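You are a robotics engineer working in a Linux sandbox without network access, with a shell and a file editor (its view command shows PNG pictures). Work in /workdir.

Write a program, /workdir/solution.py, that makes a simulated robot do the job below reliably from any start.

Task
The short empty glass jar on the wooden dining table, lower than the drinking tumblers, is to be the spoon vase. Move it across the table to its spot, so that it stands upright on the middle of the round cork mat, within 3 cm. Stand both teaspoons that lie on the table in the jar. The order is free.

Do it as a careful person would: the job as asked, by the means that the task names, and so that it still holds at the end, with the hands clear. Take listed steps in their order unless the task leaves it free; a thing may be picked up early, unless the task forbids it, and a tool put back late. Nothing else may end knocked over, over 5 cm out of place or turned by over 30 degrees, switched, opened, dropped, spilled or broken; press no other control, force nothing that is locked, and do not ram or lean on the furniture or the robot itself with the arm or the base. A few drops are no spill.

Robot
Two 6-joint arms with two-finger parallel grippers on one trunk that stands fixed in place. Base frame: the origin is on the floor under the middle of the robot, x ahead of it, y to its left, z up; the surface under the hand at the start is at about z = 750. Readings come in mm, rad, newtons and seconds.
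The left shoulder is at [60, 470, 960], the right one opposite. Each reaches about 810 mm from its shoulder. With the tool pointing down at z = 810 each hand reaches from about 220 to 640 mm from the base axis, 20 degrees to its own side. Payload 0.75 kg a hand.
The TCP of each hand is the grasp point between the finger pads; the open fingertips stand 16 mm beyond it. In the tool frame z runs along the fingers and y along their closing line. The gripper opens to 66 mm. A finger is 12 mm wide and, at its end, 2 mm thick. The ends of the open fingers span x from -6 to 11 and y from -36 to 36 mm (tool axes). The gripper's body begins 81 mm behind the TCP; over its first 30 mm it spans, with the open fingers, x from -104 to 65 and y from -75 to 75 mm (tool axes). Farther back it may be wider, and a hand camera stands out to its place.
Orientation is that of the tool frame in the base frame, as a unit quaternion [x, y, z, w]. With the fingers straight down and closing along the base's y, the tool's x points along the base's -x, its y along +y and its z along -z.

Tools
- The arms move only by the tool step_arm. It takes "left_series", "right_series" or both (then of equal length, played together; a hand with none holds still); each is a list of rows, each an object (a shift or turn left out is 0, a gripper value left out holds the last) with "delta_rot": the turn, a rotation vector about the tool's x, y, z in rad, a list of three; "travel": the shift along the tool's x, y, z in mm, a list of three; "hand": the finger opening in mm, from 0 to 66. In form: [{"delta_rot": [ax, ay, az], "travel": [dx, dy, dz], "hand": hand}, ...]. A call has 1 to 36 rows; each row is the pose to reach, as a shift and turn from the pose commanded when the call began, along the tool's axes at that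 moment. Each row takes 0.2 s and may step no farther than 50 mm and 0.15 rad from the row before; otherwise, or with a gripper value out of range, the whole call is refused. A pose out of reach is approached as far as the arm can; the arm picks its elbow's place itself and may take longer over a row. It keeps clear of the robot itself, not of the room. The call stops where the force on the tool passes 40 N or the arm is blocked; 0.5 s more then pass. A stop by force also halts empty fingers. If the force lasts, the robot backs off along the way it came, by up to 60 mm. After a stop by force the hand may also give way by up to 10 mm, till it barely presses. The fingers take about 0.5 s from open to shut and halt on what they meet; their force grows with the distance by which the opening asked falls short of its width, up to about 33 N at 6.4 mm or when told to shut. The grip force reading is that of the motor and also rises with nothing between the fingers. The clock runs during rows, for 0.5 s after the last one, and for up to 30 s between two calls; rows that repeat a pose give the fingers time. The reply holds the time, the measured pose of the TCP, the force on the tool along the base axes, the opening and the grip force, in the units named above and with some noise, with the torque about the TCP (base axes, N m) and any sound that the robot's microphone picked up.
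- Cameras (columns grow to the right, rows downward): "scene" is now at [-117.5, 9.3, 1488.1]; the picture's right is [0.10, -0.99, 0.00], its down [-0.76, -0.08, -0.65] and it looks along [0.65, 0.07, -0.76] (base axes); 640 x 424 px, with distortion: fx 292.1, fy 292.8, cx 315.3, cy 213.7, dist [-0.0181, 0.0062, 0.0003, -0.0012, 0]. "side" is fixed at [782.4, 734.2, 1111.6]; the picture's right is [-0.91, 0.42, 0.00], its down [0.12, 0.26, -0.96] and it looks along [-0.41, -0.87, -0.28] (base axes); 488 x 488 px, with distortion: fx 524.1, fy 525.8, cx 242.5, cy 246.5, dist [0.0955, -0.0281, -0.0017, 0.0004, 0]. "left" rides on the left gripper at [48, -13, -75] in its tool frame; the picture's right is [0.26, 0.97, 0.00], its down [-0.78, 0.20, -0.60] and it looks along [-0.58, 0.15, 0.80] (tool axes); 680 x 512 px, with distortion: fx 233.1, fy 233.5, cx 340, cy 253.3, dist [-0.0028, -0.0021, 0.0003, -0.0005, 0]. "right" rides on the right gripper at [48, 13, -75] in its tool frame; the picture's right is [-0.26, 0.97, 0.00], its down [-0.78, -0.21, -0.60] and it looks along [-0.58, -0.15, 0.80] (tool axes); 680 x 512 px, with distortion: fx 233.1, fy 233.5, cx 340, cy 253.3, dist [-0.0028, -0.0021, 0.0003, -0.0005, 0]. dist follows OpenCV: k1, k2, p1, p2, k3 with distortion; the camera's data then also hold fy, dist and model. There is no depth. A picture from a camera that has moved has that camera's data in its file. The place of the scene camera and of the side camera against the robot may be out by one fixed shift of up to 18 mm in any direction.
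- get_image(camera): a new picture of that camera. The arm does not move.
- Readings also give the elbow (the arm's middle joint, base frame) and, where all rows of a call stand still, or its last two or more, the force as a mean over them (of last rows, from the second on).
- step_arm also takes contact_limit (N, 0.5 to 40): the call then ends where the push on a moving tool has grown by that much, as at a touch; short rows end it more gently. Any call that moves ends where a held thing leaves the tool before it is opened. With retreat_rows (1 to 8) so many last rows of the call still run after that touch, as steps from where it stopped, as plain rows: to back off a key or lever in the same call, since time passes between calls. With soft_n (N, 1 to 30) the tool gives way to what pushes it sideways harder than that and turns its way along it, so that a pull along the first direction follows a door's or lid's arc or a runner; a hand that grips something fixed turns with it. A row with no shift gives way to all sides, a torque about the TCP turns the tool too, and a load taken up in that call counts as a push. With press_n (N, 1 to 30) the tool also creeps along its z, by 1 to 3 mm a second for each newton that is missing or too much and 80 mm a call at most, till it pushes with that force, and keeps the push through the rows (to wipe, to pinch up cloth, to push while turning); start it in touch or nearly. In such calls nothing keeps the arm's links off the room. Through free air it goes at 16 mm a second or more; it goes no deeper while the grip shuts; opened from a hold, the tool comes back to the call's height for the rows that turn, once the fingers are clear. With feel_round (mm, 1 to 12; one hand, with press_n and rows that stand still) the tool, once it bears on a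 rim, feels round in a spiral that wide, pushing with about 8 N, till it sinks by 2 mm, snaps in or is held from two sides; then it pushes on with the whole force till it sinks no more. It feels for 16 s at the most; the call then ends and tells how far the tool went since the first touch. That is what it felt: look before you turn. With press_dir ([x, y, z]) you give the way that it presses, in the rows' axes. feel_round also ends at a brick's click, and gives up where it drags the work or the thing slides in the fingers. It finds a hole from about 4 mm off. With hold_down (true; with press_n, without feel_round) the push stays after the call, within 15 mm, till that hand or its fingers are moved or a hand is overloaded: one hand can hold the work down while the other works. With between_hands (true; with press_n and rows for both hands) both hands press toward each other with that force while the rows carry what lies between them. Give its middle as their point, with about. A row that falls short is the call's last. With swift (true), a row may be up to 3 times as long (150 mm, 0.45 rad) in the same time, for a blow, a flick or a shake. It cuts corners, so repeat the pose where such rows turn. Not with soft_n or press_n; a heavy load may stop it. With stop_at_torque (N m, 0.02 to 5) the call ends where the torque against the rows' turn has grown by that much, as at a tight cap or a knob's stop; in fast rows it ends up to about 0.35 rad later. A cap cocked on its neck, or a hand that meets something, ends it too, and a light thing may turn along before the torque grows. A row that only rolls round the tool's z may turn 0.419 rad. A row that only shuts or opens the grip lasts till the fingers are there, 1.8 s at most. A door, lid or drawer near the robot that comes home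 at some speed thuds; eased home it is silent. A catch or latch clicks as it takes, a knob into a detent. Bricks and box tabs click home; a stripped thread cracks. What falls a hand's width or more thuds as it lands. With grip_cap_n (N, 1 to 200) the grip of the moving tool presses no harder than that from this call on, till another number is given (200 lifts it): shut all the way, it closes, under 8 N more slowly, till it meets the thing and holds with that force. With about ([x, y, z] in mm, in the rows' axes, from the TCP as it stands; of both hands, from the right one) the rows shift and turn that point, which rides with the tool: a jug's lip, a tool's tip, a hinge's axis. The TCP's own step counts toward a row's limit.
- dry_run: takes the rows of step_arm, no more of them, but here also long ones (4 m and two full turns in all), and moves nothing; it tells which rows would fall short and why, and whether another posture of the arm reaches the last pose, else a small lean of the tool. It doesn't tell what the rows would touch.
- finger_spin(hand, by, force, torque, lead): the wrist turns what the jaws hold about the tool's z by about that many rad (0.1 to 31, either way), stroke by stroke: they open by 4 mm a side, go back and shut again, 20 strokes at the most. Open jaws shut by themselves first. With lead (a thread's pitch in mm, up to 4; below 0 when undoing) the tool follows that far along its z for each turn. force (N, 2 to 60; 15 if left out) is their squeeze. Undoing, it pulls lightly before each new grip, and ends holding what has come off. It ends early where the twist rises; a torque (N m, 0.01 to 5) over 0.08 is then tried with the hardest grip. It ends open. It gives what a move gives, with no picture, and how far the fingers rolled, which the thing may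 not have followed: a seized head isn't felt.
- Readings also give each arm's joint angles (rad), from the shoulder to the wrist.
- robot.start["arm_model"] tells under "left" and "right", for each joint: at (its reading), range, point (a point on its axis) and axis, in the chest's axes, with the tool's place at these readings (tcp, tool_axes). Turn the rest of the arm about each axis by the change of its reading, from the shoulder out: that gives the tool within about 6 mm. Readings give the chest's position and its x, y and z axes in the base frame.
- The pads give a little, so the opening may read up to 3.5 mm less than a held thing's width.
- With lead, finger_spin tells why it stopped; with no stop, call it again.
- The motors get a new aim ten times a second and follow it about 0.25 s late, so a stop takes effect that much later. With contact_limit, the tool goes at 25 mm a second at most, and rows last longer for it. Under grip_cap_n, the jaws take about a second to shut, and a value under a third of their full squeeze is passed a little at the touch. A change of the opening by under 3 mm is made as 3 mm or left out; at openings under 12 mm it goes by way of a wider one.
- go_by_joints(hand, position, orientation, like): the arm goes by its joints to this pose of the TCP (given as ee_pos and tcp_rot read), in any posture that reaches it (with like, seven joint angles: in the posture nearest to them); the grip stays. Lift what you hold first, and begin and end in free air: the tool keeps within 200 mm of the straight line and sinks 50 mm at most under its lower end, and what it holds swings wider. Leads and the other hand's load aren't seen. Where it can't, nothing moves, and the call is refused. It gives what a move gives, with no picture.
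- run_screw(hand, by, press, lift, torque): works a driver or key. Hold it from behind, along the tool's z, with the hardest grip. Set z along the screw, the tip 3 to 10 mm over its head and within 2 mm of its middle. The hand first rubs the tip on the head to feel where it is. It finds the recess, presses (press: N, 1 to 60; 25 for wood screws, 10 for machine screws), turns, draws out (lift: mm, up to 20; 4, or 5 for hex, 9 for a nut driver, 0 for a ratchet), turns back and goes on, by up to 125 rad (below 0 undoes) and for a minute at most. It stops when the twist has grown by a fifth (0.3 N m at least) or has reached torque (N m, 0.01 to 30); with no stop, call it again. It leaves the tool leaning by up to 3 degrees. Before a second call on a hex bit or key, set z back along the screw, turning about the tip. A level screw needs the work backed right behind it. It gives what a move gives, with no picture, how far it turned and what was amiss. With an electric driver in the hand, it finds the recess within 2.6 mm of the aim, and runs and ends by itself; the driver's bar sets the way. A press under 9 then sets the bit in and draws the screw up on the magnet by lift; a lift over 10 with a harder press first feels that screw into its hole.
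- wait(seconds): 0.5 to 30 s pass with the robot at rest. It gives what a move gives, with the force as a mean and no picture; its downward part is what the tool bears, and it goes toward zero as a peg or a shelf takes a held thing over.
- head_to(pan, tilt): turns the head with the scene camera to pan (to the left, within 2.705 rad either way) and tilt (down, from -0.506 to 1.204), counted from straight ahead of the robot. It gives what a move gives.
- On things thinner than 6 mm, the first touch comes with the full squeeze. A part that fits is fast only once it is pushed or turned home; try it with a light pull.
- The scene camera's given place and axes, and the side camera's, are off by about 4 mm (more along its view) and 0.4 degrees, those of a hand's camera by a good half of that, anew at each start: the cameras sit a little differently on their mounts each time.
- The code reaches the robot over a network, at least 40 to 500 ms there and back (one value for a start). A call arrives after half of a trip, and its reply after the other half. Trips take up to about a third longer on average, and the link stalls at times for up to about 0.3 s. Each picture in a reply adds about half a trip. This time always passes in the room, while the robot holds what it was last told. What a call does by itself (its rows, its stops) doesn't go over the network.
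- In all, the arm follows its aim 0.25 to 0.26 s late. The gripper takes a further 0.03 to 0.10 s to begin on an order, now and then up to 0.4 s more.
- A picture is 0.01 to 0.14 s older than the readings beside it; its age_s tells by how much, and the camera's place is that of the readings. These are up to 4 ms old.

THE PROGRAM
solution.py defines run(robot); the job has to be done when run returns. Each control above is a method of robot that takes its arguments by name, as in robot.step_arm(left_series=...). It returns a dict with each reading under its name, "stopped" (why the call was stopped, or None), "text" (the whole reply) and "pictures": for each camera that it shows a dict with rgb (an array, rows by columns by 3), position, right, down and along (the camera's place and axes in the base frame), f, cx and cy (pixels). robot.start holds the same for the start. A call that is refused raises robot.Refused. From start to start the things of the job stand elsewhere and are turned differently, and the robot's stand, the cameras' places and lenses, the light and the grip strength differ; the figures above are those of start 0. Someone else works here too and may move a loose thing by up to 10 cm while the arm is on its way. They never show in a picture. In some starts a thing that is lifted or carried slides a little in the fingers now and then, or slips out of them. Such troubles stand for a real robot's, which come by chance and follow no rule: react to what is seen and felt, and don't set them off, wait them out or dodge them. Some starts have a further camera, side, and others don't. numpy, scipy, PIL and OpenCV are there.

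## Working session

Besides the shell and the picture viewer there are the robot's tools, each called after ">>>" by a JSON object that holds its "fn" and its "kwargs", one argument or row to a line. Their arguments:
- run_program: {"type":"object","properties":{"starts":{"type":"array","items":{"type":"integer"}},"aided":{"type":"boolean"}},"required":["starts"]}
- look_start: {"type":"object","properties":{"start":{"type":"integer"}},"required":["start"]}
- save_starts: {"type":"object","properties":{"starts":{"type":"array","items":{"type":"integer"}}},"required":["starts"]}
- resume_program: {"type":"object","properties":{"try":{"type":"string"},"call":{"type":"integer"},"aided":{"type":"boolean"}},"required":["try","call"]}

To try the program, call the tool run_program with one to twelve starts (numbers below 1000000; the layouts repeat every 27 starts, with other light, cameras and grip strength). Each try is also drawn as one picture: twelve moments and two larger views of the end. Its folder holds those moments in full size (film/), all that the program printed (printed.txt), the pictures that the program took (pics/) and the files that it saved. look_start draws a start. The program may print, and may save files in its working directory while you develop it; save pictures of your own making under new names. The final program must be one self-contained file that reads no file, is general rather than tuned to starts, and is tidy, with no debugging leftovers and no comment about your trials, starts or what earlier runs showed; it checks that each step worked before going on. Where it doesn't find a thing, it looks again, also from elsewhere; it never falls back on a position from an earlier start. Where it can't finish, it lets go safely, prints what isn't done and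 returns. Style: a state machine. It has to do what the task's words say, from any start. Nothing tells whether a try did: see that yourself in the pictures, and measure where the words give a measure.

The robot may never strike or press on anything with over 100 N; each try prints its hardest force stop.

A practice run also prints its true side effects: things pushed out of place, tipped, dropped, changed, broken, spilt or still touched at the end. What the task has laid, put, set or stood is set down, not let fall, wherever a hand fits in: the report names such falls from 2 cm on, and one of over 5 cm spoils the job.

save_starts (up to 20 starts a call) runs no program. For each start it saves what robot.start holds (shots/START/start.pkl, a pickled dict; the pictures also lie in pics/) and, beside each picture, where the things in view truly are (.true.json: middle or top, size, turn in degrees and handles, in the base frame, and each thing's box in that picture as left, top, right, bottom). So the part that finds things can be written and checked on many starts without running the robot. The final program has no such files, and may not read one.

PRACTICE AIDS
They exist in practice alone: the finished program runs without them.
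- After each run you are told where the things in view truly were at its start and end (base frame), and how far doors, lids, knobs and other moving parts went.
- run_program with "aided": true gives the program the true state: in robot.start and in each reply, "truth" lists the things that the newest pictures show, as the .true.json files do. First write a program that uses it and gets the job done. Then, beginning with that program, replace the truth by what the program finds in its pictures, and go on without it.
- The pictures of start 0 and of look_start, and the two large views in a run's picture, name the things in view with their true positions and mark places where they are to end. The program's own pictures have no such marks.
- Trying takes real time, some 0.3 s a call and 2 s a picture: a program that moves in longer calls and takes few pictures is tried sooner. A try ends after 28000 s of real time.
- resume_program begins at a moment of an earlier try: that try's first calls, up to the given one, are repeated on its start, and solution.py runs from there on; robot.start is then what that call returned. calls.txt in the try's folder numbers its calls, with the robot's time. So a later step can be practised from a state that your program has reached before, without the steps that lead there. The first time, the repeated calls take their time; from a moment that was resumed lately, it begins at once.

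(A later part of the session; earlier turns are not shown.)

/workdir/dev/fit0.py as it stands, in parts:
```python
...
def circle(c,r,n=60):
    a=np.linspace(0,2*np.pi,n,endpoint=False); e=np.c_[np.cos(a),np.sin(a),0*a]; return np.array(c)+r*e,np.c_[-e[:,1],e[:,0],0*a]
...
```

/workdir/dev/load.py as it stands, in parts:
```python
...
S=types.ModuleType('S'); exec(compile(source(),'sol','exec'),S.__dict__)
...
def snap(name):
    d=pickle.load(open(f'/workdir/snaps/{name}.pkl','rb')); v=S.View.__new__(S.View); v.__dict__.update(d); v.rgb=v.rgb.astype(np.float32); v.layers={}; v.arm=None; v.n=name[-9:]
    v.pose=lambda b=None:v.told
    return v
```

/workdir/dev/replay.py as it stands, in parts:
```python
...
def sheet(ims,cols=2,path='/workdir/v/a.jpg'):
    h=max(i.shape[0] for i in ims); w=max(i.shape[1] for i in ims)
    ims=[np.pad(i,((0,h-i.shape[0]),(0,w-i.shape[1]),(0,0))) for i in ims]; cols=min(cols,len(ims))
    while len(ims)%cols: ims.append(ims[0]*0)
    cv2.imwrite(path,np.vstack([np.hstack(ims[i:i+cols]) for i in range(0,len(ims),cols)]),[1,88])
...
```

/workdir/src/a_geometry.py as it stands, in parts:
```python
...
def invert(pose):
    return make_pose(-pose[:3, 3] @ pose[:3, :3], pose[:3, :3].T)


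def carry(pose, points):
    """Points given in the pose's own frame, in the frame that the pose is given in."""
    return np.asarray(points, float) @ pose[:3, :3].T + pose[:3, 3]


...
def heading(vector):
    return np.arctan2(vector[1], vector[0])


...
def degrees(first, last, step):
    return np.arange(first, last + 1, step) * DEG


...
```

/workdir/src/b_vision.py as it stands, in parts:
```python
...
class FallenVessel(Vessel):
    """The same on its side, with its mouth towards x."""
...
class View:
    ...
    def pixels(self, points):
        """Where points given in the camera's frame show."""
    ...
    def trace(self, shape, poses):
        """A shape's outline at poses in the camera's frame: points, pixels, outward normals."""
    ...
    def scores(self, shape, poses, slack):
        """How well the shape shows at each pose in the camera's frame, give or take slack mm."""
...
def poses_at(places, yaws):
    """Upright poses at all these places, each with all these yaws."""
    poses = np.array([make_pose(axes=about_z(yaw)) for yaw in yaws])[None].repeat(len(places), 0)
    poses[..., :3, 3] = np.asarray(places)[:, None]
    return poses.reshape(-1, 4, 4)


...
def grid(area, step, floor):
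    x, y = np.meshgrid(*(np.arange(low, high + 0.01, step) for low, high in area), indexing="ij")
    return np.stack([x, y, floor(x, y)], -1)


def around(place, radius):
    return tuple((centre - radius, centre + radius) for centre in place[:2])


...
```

```bash
cd /workdir && for f in dev/load.py dev/snap.py dev/t_fallen.py dev/lay.py dev/wrap.py dev/build.py dev/replay.py dev/lg.sh; do echo "=== $f"; cat $f; done; ls snaps runs
```

```text
=== dev/load.py
import glob,types,pickle,json,sys,time,numpy as np,cv2
np.set_printoptions(precision=2,suppress=True,linewidth=170)
def source(): return ''.join(open(f).read() for f in sorted(glob.glob('/workdir/src/*.py')))
S=types.ModuleType('S'); exec(compile(source(),'sol','exec'),S.__dict__)
def alltruth(s):
    T={}
    for f in glob.glob(f'/workdir/shots/{s}/pics/*.true.json'):
        for t in json.load(open(f))['things']:
            if 'centre' in t: T[(t['name'],tuple(t['centre']))]=t
    return list(T.values())
def snap(name):
    d=pickle.load(open(f'/workdir/snaps/{name}.pkl','rb')); v=S.View.__new__(S.View); v.__dict__.update(d); v.rgb=v.rgb.astype(np.float32); v.layers={}; v.arm=None; v.n=name[-9:]
    v.pose=lambda b=None:v.told
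    return v
=== dev/snap.py
from replay import *
# snap.py run n,n,... : stores plain data of views for tests of newer code
import os
os.makedirs('snaps',exist_ok=True)
run=sys.argv[1]; ns=[int(a) for a in sys.argv[2].split(',')]
M,j,V,K=replay(run,max(ns)+1)
for n in ns:
    v=V[n]; b=v.belief0; later=V[min([k for k in V if k>n],default=n)].belief0
    d=dict(name=v.name,rgb=v.rgb.astype(np.uint8),free=v.free,focal=v.focal,centre=v.centre,distortion=v.distortion,told=v.pose(later),truth=v.truth,
           jar=v.things['jar'].pose(later) if v.things['jar'].origin is not None else None)
    sp=v.things['spoon']
    if sp.holder: d['tool']=sp.holder.tool(later,v.readings[sp.holder]); d['held']=sp.origin
    pickle.dump(d,open(f'snaps/{run}_{n}.pkl','wb'))
=== dev/t_fallen.py
from replay import *
ims=[]
for run,ns,c0 in (('013_start37',(42,47),(382,-254,784)),('013_start34',(64,69,75),(536,-318,784))):
    for n in ns:
        v=snap(f'{run}_{n}'); c=v.pixels(S.carry(S.invert(v.told),c0)); r=35 if v.name=='scene' else 70; t0=time.time()
        area=S.WORK_AREA if v.name=='scene' else S.around(c0,130)
        F=S.search(v,None,S.FALLEN_JAR,area,3,S.bare_table); t=time.time()-t0; U=S.search(v,None,S.JAR,area,2,S.bare_table)
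        print(run,n,v.name,*[f'{s:.2f}@{p[0,3]:.0f},{p[1,3]:.0f},{S.heading(p[:,0])/S.DEG:.0f}' for s,p in F],'| up',*[f'{s:.2f}@{p[0,3]:.0f},{p[1,3]:.0f}' for s,p in U],f'{t:.1f}s')
        ims.append(draw(v,[(v.trace(S.FALLEN_JAR,(S.invert(v.told)@F[0][1])[None])[1][0],(0,255,0))],140/r,(max(c[0]-r,0),max(c[1]-r,0),2*r,2*r)))
sheet(ims,5)
for name in ('012_start27_71','010_start32_107','010_start32_109','010_start32_111','010_start29_53'):
    v=snap(name); print(name,v.name,*[f'{S.search(v,None,sh,S.around(v.jar[:,3],80),1,lambda x,y:S.bare_table(x,y)+12)[0][0]:.2f}' for sh in (S.JAR,S.FALLEN_JAR)])
=== dev/lay.py

import os as _os
_seed=int(_os.getcwd().split('start')[-1].split('_')[0]) if 'start' in _os.getcwd() else 0
_laid=[False]; _fetched=[_seed%4!=0]
_w=Job.ways_to_mat; _c=Job.carry_jar; _ws=Job.ways_to_stand; _sj=Job.set_jar
def _ways(j):
    if _laid[0]: yield from _w(j); return
    p=j.place(j.jar); want=_seed*137*DEG
    for d in degrees(-180,150,30):
        for turn in degrees(-180,180,30):
            F=righting(make_pose(p,about_z(want+d)),p,turn)[::-1]
            for tilt in degrees(25,79,9): yield 6*abs(d)+.3*turn**2,j.arms['right'],(neck_grip(tilt),F)
def _carry(j):
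    if _laid[0]: return _c(j)
    _laid[0]=True; r=j.stand_jar(); say('LAID'); return r
def _stand(j):
    for c,a,(G,F) in _ws(j):
        if _fetched[0]: yield c,a,(G,F)
        elif len(F)==4: yield c+20*(G[2,2]<0.3),a,(G,F)
def _set_jar(j): _sj(j)
Job.ways_to_mat=_ways; Job.carry_jar=_carry; Job.ways_to_stand=_stand; Job.set_jar=_set_jar
_wrap(Job,'stand_jar',lambda r,j:_fetched.__setitem__(0,_fetched[0] or j.plan.settings[1][0][2,2]<.5))
=== dev/wrap.py


# ======================================================================= dev wrapper
import pickle as _pk, time as _tm, traceback as _tb
np.set_printoptions(precision=1,suppress=True,linewidth=200)
_L=[]; _OUT=[]; _TRUTH={}; _T=[0]
def say(*a): _OUT.append(f'{_T[0]:6.1f} #{len(_L)} '+' '.join(str(x) for x in a))
class _Rec:
    def __init__(s,r): s._r=r; s.Refused=r.Refused; s.start=r.start; s._note(r.start)
    def _note(s,rep):
        _T[0]=rep.get('t',_T[0])
        if rep.get('truth'):
            for n in {t['name'] for t in rep['truth']}: _TRUTH[n]=[t for t in rep['truth'] if t['name']==n and 'centre' in t]
    def __getattr__(s,n):
        def f(**k):
            try: rep=getattr(s._r,n)(**k)
            except s.Refused as e: _L.append((n,k,str(e))); raise
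            _L.append((n,k,rep)); s._note(rep)
            if rep.get('stopped'): say('STOPPED',rep['stopped'][:110])
            return rep
        return f
def _wrap(cls,name,after=None,before=None):
    o=getattr(cls,name) if cls else globals()[name]
    def f(*a,**k):
        if before: before(*a,**k)
        r=o(*a,**k)
        if after: after(r,*a,**k)
        return r
    f.__name__=name
    if cls: setattr(cls,name,f)
    else: globals()[name]=f
def _err(thing,b):
    p=thing.pose(b); key={'mat':'cork trivet','jar':'empty jelly jar','spoon':'teaspoon'}[thing.name]
    c=p[:3,3]+p[:3,2]*{'mat':6,'jar':44,'spoon':3.5}[thing.name]-p[:3,2]*10*(thing.shape is FALLEN_JAR)
    T=_TRUTH.get(key)
    if not T: return f'at {c}'
    t=min(T,key=lambda t:np.linalg.norm(c-t['centre'])); o=f'at {c} err {c-t["centre"]}'
    if thing.name=='spoon' and not thing.holder: o+=f' yaw {(heading(p[:,0])/DEG-t["yaw"]+180)%360-180:.1f}'
    return o
_M=[None]; _S=[None]
def _set(p):
    s=p.settings
    return [np.arccos(-s[0][2,2]),np.pi*(s[0][1,1]<0),heading(s[1][0][:,1])-np.pi/2,heading(s[1][-1][:,0])] if np.ndim(s[0])==2 else s[:4]
_wrap(Match,'__init__',lambda r,m,*a,**k:_M.__setitem__(0,m))
_wrap(None,'search',lambda r,v,b,sh,area,n,fl:say('  search',v.name,{FALLEN_JAR:'fallen',MAT:'mat',JAR:'jar',SPOON:'spoon',SHAKER:'shaker',TUMBLER:'tumbler'}[sh],*[f'{s:.2f}@{p[0,3]:.0f},{p[1,3]:.0f}' for s,p in r]) if n>1 else None)
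_wrap(None,'track',lambda r,b,v,t,*a,**k:say('  track',v.name,t.name+('-fallen' if a[0] is FALLEN_JAR else ''),r,f'q{_M[0].quality:.2f} v{_M[0].visible:.2f}','MOVED' if b.mean is _M[0].belief.mean and r else '',_err(t,b),('inhand '+str(b[t.name]*[1,1,1,57,57,57])) if t.holder else ''))
_wrap(Job,'measure_mount',lambda r,j,v:say('  mount',v.name,f'q{_M[0].quality:.2f}',j.belief[v.name+' camera'][:3],'joints',j.belief[v.name+' joints']/DEG))
_wrap(Job,'choose',lambda p,j,why,*a:say('  plan',why,p.arm.side,f'cost {p.cost:.1f}',[int(np.round(np.ravel(x)[0]/(DEG if abs(np.ravel(x)[0])<7 else 1))) for x in _set(p)],np.round(p.start/DEG).astype(int)))
_wrap(Job,'measure_held_spoon',lambda r,j,*a:say('  held',f'{r[0]:.2f}',r[1]*[57.3,57.3,1],_err(j.spoon,j.belief),'tip',carry(j.spoon.pose(j.belief),SPOON_TIP)-j.place(j.jar)))
_wrap(Job,'find_bystanders',lambda r,j,*a:say('  bystanders',[tuple(int(x) for x in o[:3]) for o in r],'true',[t['centre'][:2] for k in ('salt shaker','pepper shaker') for t in _TRUTH.get(k,[])]))
_cb=clearest_bars
def clearest_bars(bars,least):
    cp=[(a,b.copy(),c) for a,b,c in bars]; o=[]
    for i in itertools.islice(_cb(cp,0.),3): o.append(' '.join(f'{b[i].mean():.2f}' for _,b,_ in cp)+f' {LEANING_HANDLES[i,0].round()}')
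    say('  bars',*o,'true',[t['centre'] for t in _TRUTH.get('teaspoon',[])]); return _cb(bars,least)
_wrap(Arm,'aim_at',lambda r,a,q:say('    aim_at',a.side))
_wrap(Arm,'move',lambda r,a,g,**k:say('    move',a.side[0],np.round(a.tool()[:3,3]).astype(int),'miss',a.miss(g),f'rot{np.linalg.norm(difference(g,a.tool())[3:])/DEG:.1f}','lag',np.round((a.q-a.aim)*1000).astype(int),f'w{a.opening:.1f}'))
_wrap(Arm,'swing',lambda r,a,g:say('    swing',a.side,a.tool()[:3,3],'dq',np.round((a.q-g)*1000).astype(int),f'w{a.opening:.1f}'))
_wrap(Arm,'grip',lambda r,a,w:say('    grip',a.side,w,a.opening))
_wrap(Arm,'touch_down',lambda r,a,g,b:say('  touch',r,a.miss(g)))
_wrap(Setback,'__init__',lambda r,e,m:say('SETBACK',m))
for _n in 'begin survey calibrate approach_jar grip_jar carry_jar stand_jar set_jar approach_spoon grip_spoon carry_spoon stand_spoon count_spoons let_go'.split():
    if hasattr(Job,_n): _wrap(Job,_n,before=lambda j,_n=_n:say('STATE',_n))
_run=run
def run(robot,save=True):
    t0=_tm.process_time()
    try: _run(_Rec(robot))
    except Exception:
        say(_tb.format_exc()); print(_tb.format_exc()[-600:])
    say('cpu',_tm.process_time()-t0)
    if save:
        open('log.txt','w').write('\n'.join(_OUT)+'\n'); _pk.dump((robot.start,_L),open('log.pkl','wb'))
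=== dev/build.py
import sys; from load import source
open('/workdir/solution.py','w').write(source()+('' if 'final' in sys.argv else open('/workdir/dev/wrap.py').read()))
=== dev/replay.py
from load import *
class Stop(BaseException): pass
class Fake:
    class Refused(Exception): pass
    def __init__(s,start,L,stop): s.start=start; s.L=L; s.i=0; s.stop=stop
    def __getattr__(s,n):
        def f(**k):
            if s.i>=min(s.stop,len(s.L)) or s.L[s.i][0]!=n: raise Stop
            r=s.L[s.i][2]; s.i+=1
            if isinstance(r,str): raise s.Refused(r)
            return r
        return f
def replay(run,stop=10**6,patch=None,own=True):
    """returns module, job, views{call:view}, marks{call:[(pixels,colour)]}"""
    M=types.ModuleType('M'); exec(compile(open(glob.glob(f'/workdir/runs/*{run}*/solution.py')[0]).read() if own else source()+open('/workdir/dev/wrap.py').read(),'sol','exec'),M.__dict__)
    if patch: patch(M)
    start,L=pickle.load(open(glob.glob(f'/workdir/runs/*{run}*/log.pkl')[0],'rb')); views={}; marks={}; jobs=[]
    def seen(r,v,*a,**k): v.n=len(M._L); views[v.n]=v; v.belief0=M.copy.deepcopy(jobs[0].belief); v.truth=dict(M._TRUTH); v.things={t.name:M.copy.copy(t) for t in (jobs[0].mat,jobs[0].jar,jobs[0].spoon)}
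    M._wrap(M.View,'__init__',seen); M._wrap(M.Job,'__init__',before=lambda j,r:jobs.append(j))
    def matched(r,m,v,shape,first,rel,*a,**k):
        marks.setdefault(v.n,[]).append((v.trace(shape,rel(m.belief)[None])[1][0],(0,255,0) if m.good() else (0,0,255)))
    M._wrap(M.Match,'__init__',matched)
    def searched(r,v,b,shape,*a):
        if r: marks.setdefault(v.n,[]).append((v.trace(shape,(M.invert(v.pose(b))@r[0][1])[None])[1][0],(255,255,0)))
    M._wrap(None,'search',searched)
    try: M.run(Fake(start,L,stop),save=False)
    except Stop: pass
    return M,jobs[0],views,marks
def draw(v,marks,z=1,crop=None):
    im=cv2.resize((v.rgb[...,::-1]*(.6+.4*v.free[...,None])).astype(np.uint8),None,fx=z,fy=z,interpolation=cv2.INTER_CUBIC)
    for px,c in marks:
        for a in px: cv2.circle(im,tuple(np.clip((a+.5)*z,-99,5000).astype(int).tolist()),1,c,-1)
    if crop: x,y,w,h=[int(c*z) for c in crop]; im=im[y:y+h,x:x+w].copy()
    cv2.putText(im,f'{v.n} {v.name}',(4,14),0,.5,(0,255,255)); return im
def sheet(ims,cols=2,path='/workdir/v/a.jpg'):
    h=max(i.shape[0] for i in ims); w=max(i.shape[1] for i in ims)
    ims=[np.pad(i,((0,h-i.shape[0]),(0,w-i.shape[1]),(0,0))) for i in ims]; cols=min(cols,len(ims))
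    while len(ims)%cols: ims.append(ims[0]*0)
    cv2.imwrite(path,np.vstack([np.hstack(ims[i:i+cols]) for i in range(0,len(ims),cols)]),[1,88])
if __name__=='__main__':
    ns=[int(a) for a in sys.argv[2].split(',')]
    M,j,V,K=replay(sys.argv[1],max(ns))
    crop=eval(sys.argv[4]) if len(sys.argv)>4 else None
    print('\n'.join(l[:190] for l in M._OUT if int(l.split('#')[1].split()[0]) in ns))
    sheet([draw(V[n],K.get(n,[]),float(sys.argv[3]) if len(sys.argv)>3 else 1,crop) for n in ns],int(sys.argv[5]) if len(sys.argv)>5 else 2)
=== dev/lg.sh
#!/bin/bash
# lg.sh run [from-pattern] [exclude]
f=$(ls -d /workdir/runs/*$1*/log.txt | tail -1)
sed -n "/${2:-STATE}/,\$p" $f | grep -vE "${3:-zzzz}" | sed 's/  */ /g; s/\[ /[/g' | cut -c1-${4:-150}
runs:
003_start2
004_start16
004_start22
004_start3
004_start4
005_start1
006_start1
007_start1
008_start1
008_start5
009_start5
010_start27
010_start29
010_start30
010_start32
011_start30
012_start27
012_start29
012_start30
012_start33
012_start46
012_start47
013_start28
013_start31
013_start32
013_start34
013_start35
013_start36
013_start37
013_start38
013_start39
013_start40
013_start41
014_start42
014_start43
014_start44
014_start45
014_start49
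014_start50

snaps:
008_start1_179.pkl
008_start1_183.pkl
008_start1_188.pkl
010_start27_119.pkl
010_start27_122.pkl
010_start29_102.pkl
010_start29_104.pkl
010_start29_106.pkl
010_start29_53.pkl
010_start29_73.pkl
010_start29_76.pkl
010_start29_77.pkl
010_start29_89.pkl
010_start29_91.pkl
010_start29_93.pkl
010_start32_107.pkl
010_start32_109.pkl
010_start32_111.pkl
010_start32_112.pkl
010_start32_131.pkl
010_start32_134.pkl
010_start32_135.pkl
010_start32_145.pkl
010_start32_147.pkl
010_start32_149.pkl
012_start27_54.pkl
012_start27_71.pkl
012_start27_73.pkl
012_start27_74.pkl
012_start27_79.pkl
012_start27_80.pkl
012_start33_102.pkl
012_start33_122.pkl
012_start33_124.pkl
012_start33_125.pkl
012_start46_100.pkl
012_start46_118.pkl
012_start46_120.pkl
012_start46_121.pkl
012_start47_110.pkl
012_start47_112.pkl
012_start47_113.pkl
012_start47_93.pkl
013_start34_64.pkl
013_start34_66.pkl
013_start34_69.pkl
013_start34_75.pkl
013_start34_81.pkl
013_start37_42.pkl
013_start37_44.pkl
013_start37_47.pkl
013_start37_53.pkl
013_start37_59.pkl
```

```bash
cd /workdir && (python3 dev/snap.py 014_start44 55,66,74,77 2>&1 | tail -3) ; sed -i 's|def replay(run,stop=10\*\*6,patch=None,own=True):|def replay(run,stop=10**6,patch=None,own=True):\n    import os; d=glob.glob(f"/workdir/runs/*{run}*")[0]; os.getcwd=lambda:d|' dev/replay.py; for r in 42 43 44 50; do echo == $r; dev/lg.sh 014_start$r "LAID" "move|swing|grip |aim_at|shaker|tumbler|mat " 170 | head -48; done
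```

```text
    v=V[n]; b=v.belief0; later=V[min([k for k in V if k>n],default=n)].belief0
      ~^^^
KeyError: 55
== 42
 187.8 #75 LAID
 187.8 #75 STATE survey
 192.0 #77 search scene jar 0.26@572,-227 0.20@547,-243 0.16@574,-258
 192.0 #77 search scene fallen 0.46@569,-240 0.22@561,-248 0.22@561,-248
 192.0 #77 track scene jar-fallen True q0.81 v1.00 at [568.5 -239. 784. ] err [-1.5 -6. -0. ] 
 192.0 #77 bystanders [(761, -222, 24), (765, -163, 24)] true [[768.0, -220.0], [768.0, -160.0]]
 192.0 #77 STATE approach_jar
 192.0 #77 plan the jar right cost 3.9 [61, 0, -95, -35] [5 33 79 34 65 93]
 199.1 #80 search right jar 0.29@538,-357 0.26@572,-234 0.25@623,-273
 199.1 #80 search right fallen 0.49@569,-235 0.36@483,-357 0.30@577,-189
 199.1 #80 track right jar-fallen True q0.84 v1.00 at [569. -238.7 784.1] err [-1. -5.7 0.1] 
 199.1 #80 plan the jar right cost 3.4 [61, 0, -96, -36] [5 33 79 34 65 94]
 199.1 #80 STATE grip_jar
 202.9 #83 search right jar 0.27@572,-232 0.15@600,-215 0.15@544,-271
 202.9 #83 search right fallen 0.53@568,-246 0.27@556,-210 0.22@582,-208
 202.9 #83 track right jar-fallen True q1.00 v0.62 MOVED at [569.7 -233.5 784.1] err [-0.3 -0.5 0.1] 
 204.9 #85 search right jar 0.22@566,-248 0.17@601,-218 0.15@545,-265
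 204.9 #85 search right fallen 0.59@569,-240 0.36@571,-222 0.21@549,-262
 204.9 #85 track right jar-fallen True q1.00 v0.69 at [569.8 -232.7 784.1] err [-0.2 0.3 0.1] 
 206.2 #87 search right jar 0.22@542,-245 0.21@576,-254 0.17@539,-264
 206.2 #87 search right fallen 0.64@569,-240 0.24@601,-218 0.21@549,-262
 206.2 #87 track right jar-fallen True q0.96 v0.75 at [569.9 -232.6 784.1] err [-0.1 0.4 0.1] 
 210.5 #90 STATE stand_jar
 227.2 #103 touch True [-1.7 -0.1 5.3]
 231.5 #106 STATE survey
 237.4 #108 search scene jar 0.67@568,-238 0.16@547,-255 0.16@547,-255
 237.4 #108 search scene fallen 0.00@540,-270 0.00@540,-234 0.00@570,-258
 237.4 #108 search scene jar 0.67@568,-239 0.53@761,-173 0.39@748,-207
 237.4 #108 search scene fallen 0.27@392,-588 0.26@472,-612 0.25@412,-614
 237.4 #108 plan a place to look from right cost 2.2 [48, 20] [48 20 69 2 70 5]
 248.6 #110 search right jar 0.24@436,210 0.21@524,118 0.21@453,117
 248.6 #110 search right fallen 0.32@492,110 0.32@468,118 0.31@484,204
 256.3 #111 plan a place to look from right cost 1.8 [28, 10] [27 -7 101 2 75 5]
 260.1 #113 search right jar 0.73@567,-241 0.26@629,-219 0.24@601,-234
 260.1 #113 search right fallen 0.58@570,-240 0.46@594,-230 0.40@572,-438
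 260.1 #113 track right jar True q0.88 v1.00 at [570.4 -239.6 794. ] err [-1.6 -3.6 0. ] 
 265.5 #114 bystanders [(760, -221, 24), (761, -162, 24)] true [[768.0, -220.0], [768.0, -160.0]]
 265.5 #114 STATE approach_jar
 265.5 #114 plan the jar right cost 1.8 [31, 0, 24, 49] [24 7 105 2 36 5]
 272.0 #117 search right jar 0.64@569,-241 0.22@492,-225 0.21@703,-184
 272.0 #117 search right fallen 0.48@576,-238 0.37@476,-132 0.31@502,-212
 272.0 #117 track right jar True q0.85 v1.00 at [569.6 -240.3 794.1] err [-2.4 -4.3 0.1] 
 272.0 #117 plan the jar right cost 1.5 [31, 0, 24, 49] [24 7 105 2 36 5]
 272.0 #117 STATE grip_jar
 276.0 #120 search right jar 0.75@569,-241 0.17@597,-222 0.12@548,-219
 276.0 #120 search right fallen 0.35@579,-239 0.25@547,-241 0.16@537,-253
 276.0 #120 track right jar True q0.91 v1.00 at [569.8 -240.4 794.1] err [-2.2 -4.4 0.1] 
 277.9 #122 search right jar 0.12@554,-213 0.11@590,-226 0.09@587,-256
== 43
 116.3 #51 LAID
 116.3 #51 STATE survey
 126.1 #54 search scene jar 0.27@423,-296 0.18@398,-308 0.18@398,-308
 126.1 #54 search scene fallen 0.70@424,-299 0.58@414,-287 0.27@398,-319
 126.1 #54 track scene jar-fallen True q0.91 v1.00 at [422.8 -297.2 784. ] err [-6.2 -0.2 1. ] 
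 126.1 #54 bystanders [(588, -205, 24), (586, -265, 24), (861, -362, 35)] true [[602.0, -270.0], [602.0, -210.0]]
 126.1 #54 STATE approach_jar
 126.1 #54 plan the jar right cost 1.3 [61, 0, -229, 131] [53 18 106 -32 65 -65]
 136.3 #57 search right jar 0.30@420,-290 0.23@420,-175 0.23@360,-308
 136.3 #57 search right fallen 0.58@423,-293 0.35@453,-329 0.31@543,-219
 136.3 #57 track right jar-fallen True q0.81 v1.00 at [421.3 -295.5 784.1] err [-7.7 1.5 1.1] 
 136.3 #57 plan the jar right cost 0.9 [61, 0, -229, 131] [53 18 105 -32 66 -65]
 136.3 #57 STATE grip_jar
 140.8 #60 search right jar 0.24@423,-298 0.18@438,-316 0.15@403,-311
 140.8 #60 search right fallen 0.60@426,-300 0.29@412,-284 0.21@408,-312
 140.8 #60 track right jar-fallen True q1.00 v0.69 MOVED at [425.1 -299.5 784.1] err [-3.9 -2.5 1.1] 
 143.4 #62 search right jar 0.18@426,-311 0.18@414,-279 0.13@393,-319
 143.4 #62 search right fallen 0.43@438,-315 0.35@422,-295 0.23@404,-321
 143.4 #62 SETBACK the jar does not show where it was
 143.4 #62 STATE let_go
 150.8 #66 STATE survey
 157.8 #68 search scene jar 0.26@421,-295 0.24@445,-323 0.15@400,-313
 157.8 #68 search scene fallen 0.72@423,-298 0.26@393,-314 0.26@393,-314
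 157.8 #68 track scene jar-fallen True q0.91 v1.00 at [424.6 -298.7 784. ] err [-4.4 -1.7 1. ] 
 157.8 #68 bystanders [(588, -204, 24), (589, -266, 24), (871, -365, 35)] true [[602.0, -270.0], [602.0, -210.0]]
 157.8 #68 STATE approach_jar
 157.8 #68 plan the jar right cost 1.3 [61, 0, -229, 131] [52 18 105 -32 65 -65]
 168.0 #71 search right jar 0.29@421,-292 0.22@426,-171 0.22@360,-307
 168.0 #71 search right fallen 0.61@423,-295 0.31@543,-221 0.31@523,-219
 168.0 #71 track right jar-fallen True q0.78 v1.00 at [423.3 -297.5 784.1] err [-5.7 -0.5 1.1] 
 168.0 #71 plan the jar right cost 0.9 [61, 0, -229, 131] [53 18 105 -32 66 -65]
 168.0 #71 STATE grip_jar
 172.5 #74 search right jar 0.24@424,-299 0.18@440,-318 0.15@399,-282
 172.5 #74 search right fallen 0.56@422,-296 0.44@430,-304 0.23@408,-326
 172.5 #74 track right jar-fallen True q1.00 v0.69 MOVED at [426.7 -300.5 784.1] err [-2.3 -3.5 1.1] 
 175.0 #76 search right jar 0.19@418,-287 0.18@427,-311 0.15@395,-322
 175.0 #76 search right fallen 0.44@442,-317 0.38@432,-307 0.22@408,-327
 175.0 #76 SETBACK the jar does not show where it was
 175.0 #76 STATE let_go
 182.4 #80 STATE survey
 189.4 #82 search scene jar 0.26@416,-290 0.24@445,-323 0.17@400,-319
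 189.4 #82 search scene fallen 0.71@423,-297 0.54@437,-313 0.27@397,-317
 189.4 #82 track scene jar-fallen True q0.91 v1.00 at [425.9 -299.4 784. ] err [-3.1 -2.4 1. ] 
 189.4 #82 bystanders [(588, -204, 24), (586, -264, 24), (870, -364, 35)] true [[602.0, -270.0], [602.0, -210.0]]
 189.4 #82 STATE approach_jar
 189.4 #82 plan the jar right cost 1.8 [52, 0, -229, 131] [58 23 105 -39 69 -55]
 201.0 #86 search right jar 0.25@423,-296 0.22@423,-168 0.21@536,-190
 201.0 #86 search right fallen 0.59@424,-295 0.32@548,-215 0.32@320,-405
== 44
 114.9 #53 LAID
 114.9 #53 STATE survey
 119.0 #55 search scene jar 0.24@532,-336 0.24@572,-337 0.18@545,-364
 119.0 #55 search scene fallen 0.45@557,-352 0.27@537,-340 0.21@535,-362
 119.0 #55 search scene jar 0.45@652,-270 0.42@238,305 0.39@621,-258
 119.0 #55 search scene fallen 0.41@482,-358 0.40@554,-310 0.39@636,-384
 119.0 #55 plan a place to look from right cost 0.8 [48, 20] [48 21 69 1 70 1]
 131.5 #57 search right jar 0.23@443,25 0.21@538,167 0.19@556,208
 131.5 #57 search right fallen 0.36@528,150 0.36@258,92 0.34@258,68
 140.0 #58 plan a place to look from right cost 0.6 [28, 10] [27 -7 101 1 76 1]
 144.2 #60 search right jar 0.34@252,-173 0.33@644,-270 0.33@252,-208
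 144.2 #60 search right fallen 0.52@650,-272 0.44@254,-170 0.43@254,-126
 150.2 #61 plan a place to look from left cost 0.6 [-28, 10] [29 -7 101 -3 74 -1]
 154.2 #63 search left jar 0.32@252,118 0.30@252,166 0.30@254,80
 154.2 #63 search left fallen 0.38@254,156 0.38@256,104 0.37@256,82
 160.3 #64 plan a place to look from right cost 0.7 [17, 20] [17 11 83 1 66 1]
 164.7 #66 search right jar 0.36@658,-267 0.29@842,-424 0.27@639,-306
 164.7 #66 search right fallen 0.48@554,-358 0.44@502,-168 0.40@830,-422
 171.3 #67 plan a place to look from left cost 0.7 [-17, 20] [18 12 83 -3 64 -1]
 175.7 #69 search left jar 0.30@471,215 0.27@478,257 0.25@477,184
 175.7 #69 search left fallen 0.38@476,194 0.35@466,232 0.35@462,80
 182.3 #70 plan a place to look from right cost 2.4 [40, 30] [40 26 68 1 56 1]
 188.5 #72 search right jar 0.25@540,-147 0.23@490,-124 0.21@820,-35
 188.5 #72 search right fallen 0.39@844,-28 0.32@808,-108 0.31@836,-204
 196.8 #73 SETBACK no jar is to be seen
 196.8 #73 STATE let_go
 196.8 #73 STATE survey
 196.8 #74 search scene jar 0.24@532,-336 0.24@572,-337 0.17@545,-364
 196.8 #74 search scene fallen 0.45@557,-354 0.21@535,-362 0.21@535,-362
 196.8 #74 track scene jar-fallen True q0.66 v1.00 at [553.9 -356.2 784. ] err [-3.1 -1.2 0. ] 
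 196.8 #74 bystanders [(642, -316, 24), (644, -258, 24), (882, -428, 35)] true [[651.0, -320.0], [651.0, -260.0]]
 196.8 #74 STATE approach_jar
 196.8 #74 plan the jar right cost 21.3 [115, 0, -93, 174] [24 44 54 -22 94 119]
 205.4 #77 search right jar 0.25@558,-483 0.23@616,-347 0.22@562,-344
 205.4 #77 search right fallen 0.38@686,-490 0.32@554,-436 0.31@616,-334
 205.4 #77 SETBACK the jar does not show where it was
 205.4 #77 STATE let_go
 205.4 #77 STATE survey
 212.2 #79 search scene jar 0.24@530,-335 0.23@571,-337 0.16@567,-368
 212.2 #79 search scene fallen 0.44@556,-352 0.19@534,-364 0.19@534,-364
 212.2 #79 search scene jar 0.45@650,-269 0.40@237,305 0.39@621,-258
 212.2 #79 search scene fallen 0.41@552,-308 0.40@480,-362 0.39@482,-346
 212.2 #79 plan a place to look from right cost 0.8 [48, 20] [48 21 69 1 70 1]
 224.3 #81 search right jar 0.24@439,20 0.22@469,-35 0.20@564,67
 224.3 #81 search right fallen 0.38@258,104 0.37@258,132 0.35@526,146
 232.6 #82 plan a place to look from right cost 0.6 [28, 10] [27 -7 101 1 76 1]
 236.6 #84 search right jar 0.36@251,-152 0.33@251,-95 0.32@467,-57
 236.6 #84 search right fallen 0.53@650,-270 0.44@254,-150 0.44@254,-166
== 50
 364.7 #127 LAID
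 364.7 #127 STATE survey
 368.3 #129 search scene jar 0.26@311,-408 0.22@313,-410 0.22@313,-410
 368.3 #129 search scene fallen 0.57@325,-395 0.28@301,-417 0.28@301,-417
 368.3 #129 track scene jar-fallen True q0.78 v1.00 at [325.7 -394.6 784. ] err [-2.3 -1.6 -0. ] 
 368.3 #129 bystanders [(586, -322, 24), (588, -262, 24)] true [[600.0, -321.0], [600.0, -261.0]]
 368.3 #129 STATE approach_jar
 368.3 #129 plan the jar right cost 3.0 [61, 0, 6, -54] [12 28 88 5 91 7]
 374.7 #132 search right jar 0.32@429,-528 0.28@331,-339 0.24@456,-332
 374.7 #132 search right fallen 0.37@256,-505 0.36@430,-529 0.31@436,-481
 374.7 #132 SETBACK the jar does not show where it was
 374.7 #132 STATE let_go
 374.7 #132 cpu 62.403072984000005
```

```bash
cd /workdir && (python3 dev/snap.py 014_start44 55,60,66,74,77 & python3 dev/snap.py 014_start43 54,57,60,62,68,71,74,76 ; wait; python3 dev/snap.py 014_start42 77,80,83,85,87,113,117 & python3 dev/snap.py 014_start50 129,132; wait) 2>&1 | tail; ls snaps | grep 014
```

```text
Setback: the jar does not show where it was.
Setback: the jar does not show where it was.
Setback: the jar does not show where it was.
Setback: the jar does not show where it was.
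Setback: the jar does not show where it was.
Setback: no jar is to be seen.
Setback: no jar is to be seen.
Setback: the jar does not show where it was.
Setback: the jar does not show where it was.
Not done: the jar is not on the middle of the mat; only 0 of the 2 teaspoons seen standing in the jar
014_start42_113.pkl
014_start42_117.pkl
014_start42_77.pkl
014_start42_80.pkl
014_start42_83.pkl
014_start42_85.pkl
014_start42_87.pkl
014_start43_54.pkl
014_start43_57.pkl
014_start43_60.pkl
014_start43_62.pkl
014_start43_68.pkl
014_start43_71.pkl
014_start43_74.pkl
014_start43_76.pkl
014_start44_55.pkl
014_start44_60.pkl
014_start44_66.pkl
014_start44_74.pkl
014_start44_77.pkl
014_start50_129.pkl
014_start50_132.pkl
```

```bash
cd /workdir && cat > dev/fal_data.py <<'E'
from replay import *
POS={'014_start42':((77,80,83,85,87),(570,-233)),'014_start43':((54,57,60,62,74,76),(429,-297)),'014_start44':((55,60,66,77),(557,-355)),'014_start50':((129,132),(328,-393)),
     '013_start37':((42,47),(382,-254)),'013_start34':((64,69,75),(536,-318))}
def views():
    for run,(ns,c) in POS.items():
        for n in ns:
            v=snap(f'{run}_{n}'); v.n=f'{run[-2:]}_{n}'; yield v,np.r_[c,784.]
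if __name__=='__main__':
    ims=[]
    for v,c0 in views():
        q=S.carry(S.invert(v.told),c0); c=v.pixels(q); r=int(75*v.focal[0]/np.linalg.norm(q)*1.2)
        im=np.pad(v.rgb[...,::-1].astype(np.uint8),((300,300),(300,300),(0,0)))[int(c[1])+300-r:int(c[1])+300+r,int(c[0])+300-r:int(c[0])+300+r]
        im=cv2.resize(im,(260,260),interpolation=cv2.INTER_CUBIC); cv2.putText(im,f'{v.n} {v.name}',(4,14),0,.5,(0,255,255)); ims.append(im)
    sheet(ims,6)
E
python3 dev/fal_data.py
```

```text
(no output)
```

View /workdir/v/a.jpg

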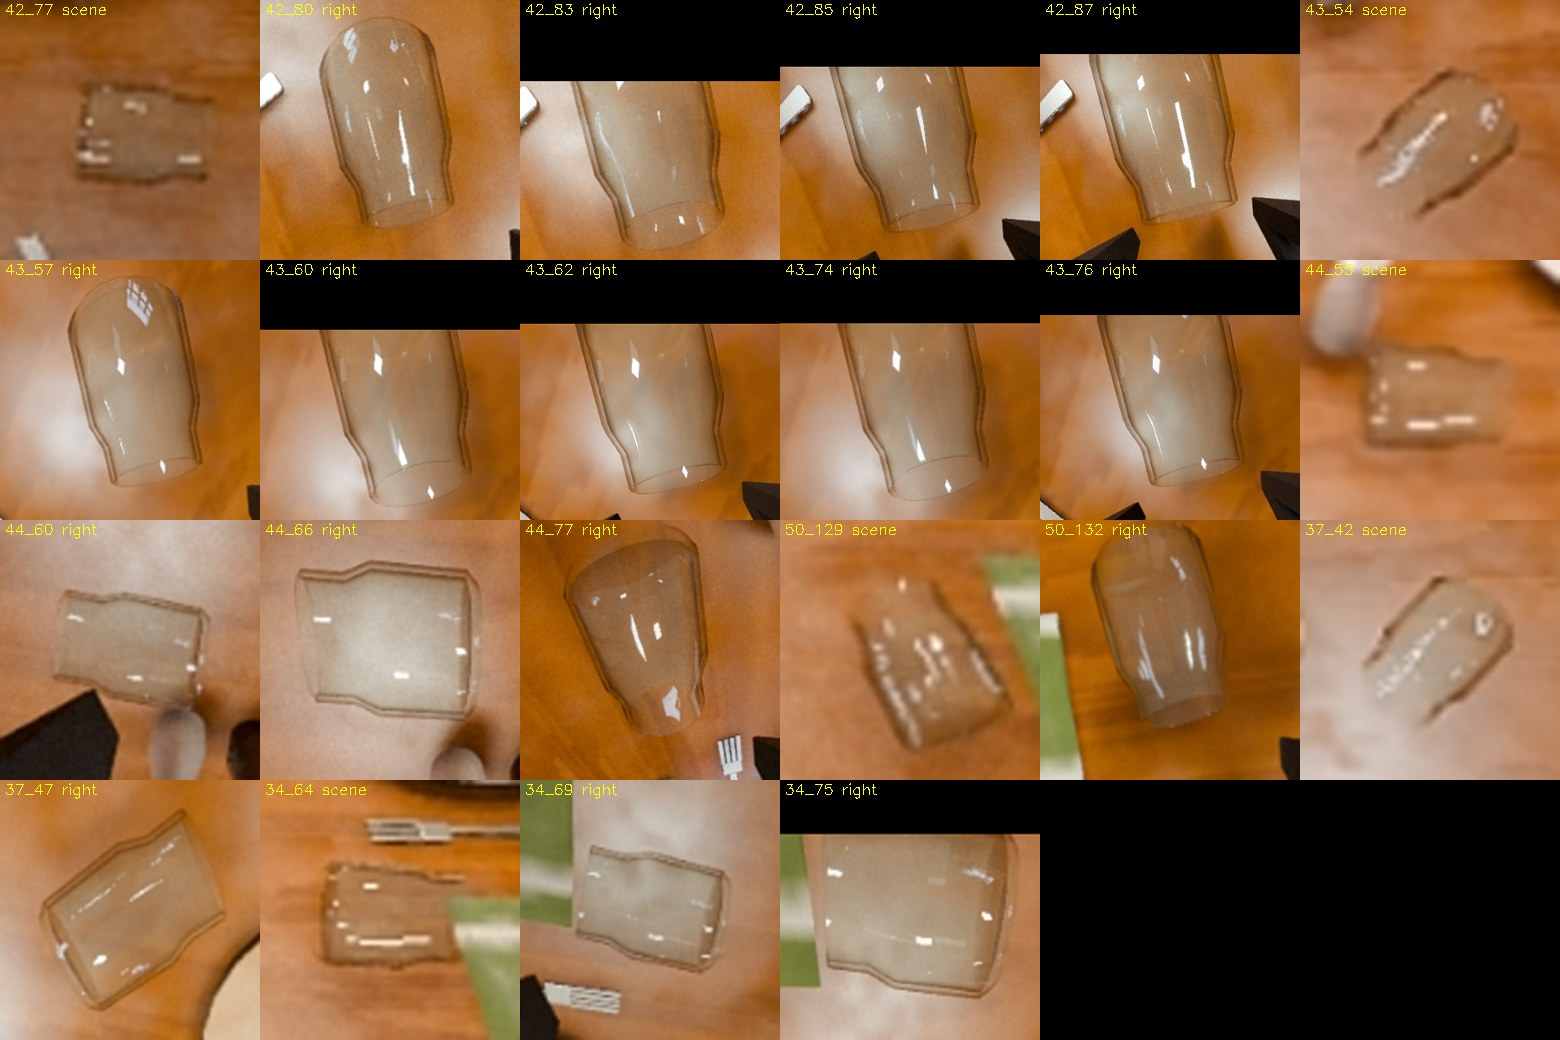

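```bash
cd /workdir && cat > dev/t_fal2.py <<'E'
from fal_data import *
import os
VS=list(views())
def best(v,sh,c0,r=14,step=2.,yaws=None,slack=3.):
    P=S.poses_at(S.grid(S.around(c0,r),step,S.bare_table).reshape(-1,3),yaws)
    s=v.scores(sh,S.invert(v.told)@P,slack); i=s.argmax(); return s[i],P[i]
if not os.path.exists('dev/fal_true.pkl'):
    T={}
    sh=S.FallenVessel(S.JAR_PROFILE,(3,7,3,3),0.1,darker=1,lighter=0.,greyer=1)
    for v,c0 in VS:
        s,p=best(v,sh,c0,15,3,S.degrees(0,356,4)); s,p=best(v,sh,p[:,3],4,1,S.heading(p[:,0])+S.degrees(-4,4,1),2); T[v.n]=p
    pickle.dump(T,open('dev/fal_true.pkl','wb'))
T=pickle.load(open('dev/fal_true.pkl','rb'))
if __name__=='__main__':
    ims=[]
    for v,c0 in VS:
        p=T[v.n]; q=S.carry(S.invert(v.told),c0); c=v.pixels(q); r=int(75*v.focal[0]/np.linalg.norm(q)*1.2)
        px=v.trace(S.FALLEN_JAR,(S.invert(v.told)@p)[None])[1][0]
        im=np.pad(v.rgb[...,::-1].astype(np.uint8),((300,300),(300,300),(0,0)))[int(c[1])+300-r:int(c[1])+300+r,int(c[0])+300-r:int(c[0])+300+r]
        im=cv2.resize(im,(260,260),interpolation=cv2.INTER_CUBIC)
        for a in px: cv2.circle(im,tuple(((a+.5-c.astype(int)+r)*130/r).astype(int).tolist()),1,(0,255,0),-1)
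        cv2.putText(im,f'{v.n} {v.name}',(4,14),0,.5,(0,255,255)); ims.append(im)
        print(v.n,(p[:2,3]-c0[:2]).round(),round(S.heading(p[:,0])/S.DEG),[round(float(best(v,S.FALLEN_JAR,p[:,3],2,2,np.array([S.heading(p[:,0])]),sl)[0]),2) for sl in (6,3,1.5)])
    sheet(ims,6)
E
python3 dev/t_fal2.py
```

```text
42_77 [ 0. -5.] -97 [0.46, 0.6, 0.6]
42_80 [-1. -5.] -97 [0.52, 0.6, 0.49]
42_83 [-1. -4.] -96 [0.59, 0.64, 0.58]
42_85 [0. 1.] -96 [0.58, 0.6, 0.65]
42_87 [0. 1.] -96 [0.59, 0.54, 0.42]
43_54 [-6. -1.] 131 [0.65, 0.71, 0.71]
43_57 [-6.  0.] 131 [0.55, 0.63, 0.63]
43_60 [-4. -2.] 131 [0.57, 0.65, 0.68]
43_62 [-4. -1.] 131 [0.44, 0.58, 0.61]
43_74 [-6.  1.] 131 [0.53, 0.64, 0.63]
43_76 [-3. -3.] 131 [0.48, 0.64, 0.71]
44_55 [ 0. -4.] -93 [0.36, 0.43, 0.43]
44_60 [-4. -2.] -90 [0.39, 0.44, 0.4]
44_66 [-1. -4.] -96 [0.41, 0.43, 0.37]
44_77 [-1. -3.] -98 [0.36, 0.38, 0.32]
50_129 [-8. -3.] 9 [0.45, 0.56, 0.56]
50_132 [-8. -2.] 9 [0.25, 0.25, 0.23]
37_42 [3. 0.] 136 [0.68, 0.74, 0.74]
37_47 [3. 0.] 137 [0.46, 0.39, 0.33]
34_64 [-1.  0.] -94 [0.4, 0.54, 0.54]
34_69 [-2.  1.] -94 [0.7, 0.67, 0.56]
34_75 [0. 3.] -95 [0.48, 0.48, 0.46]
```

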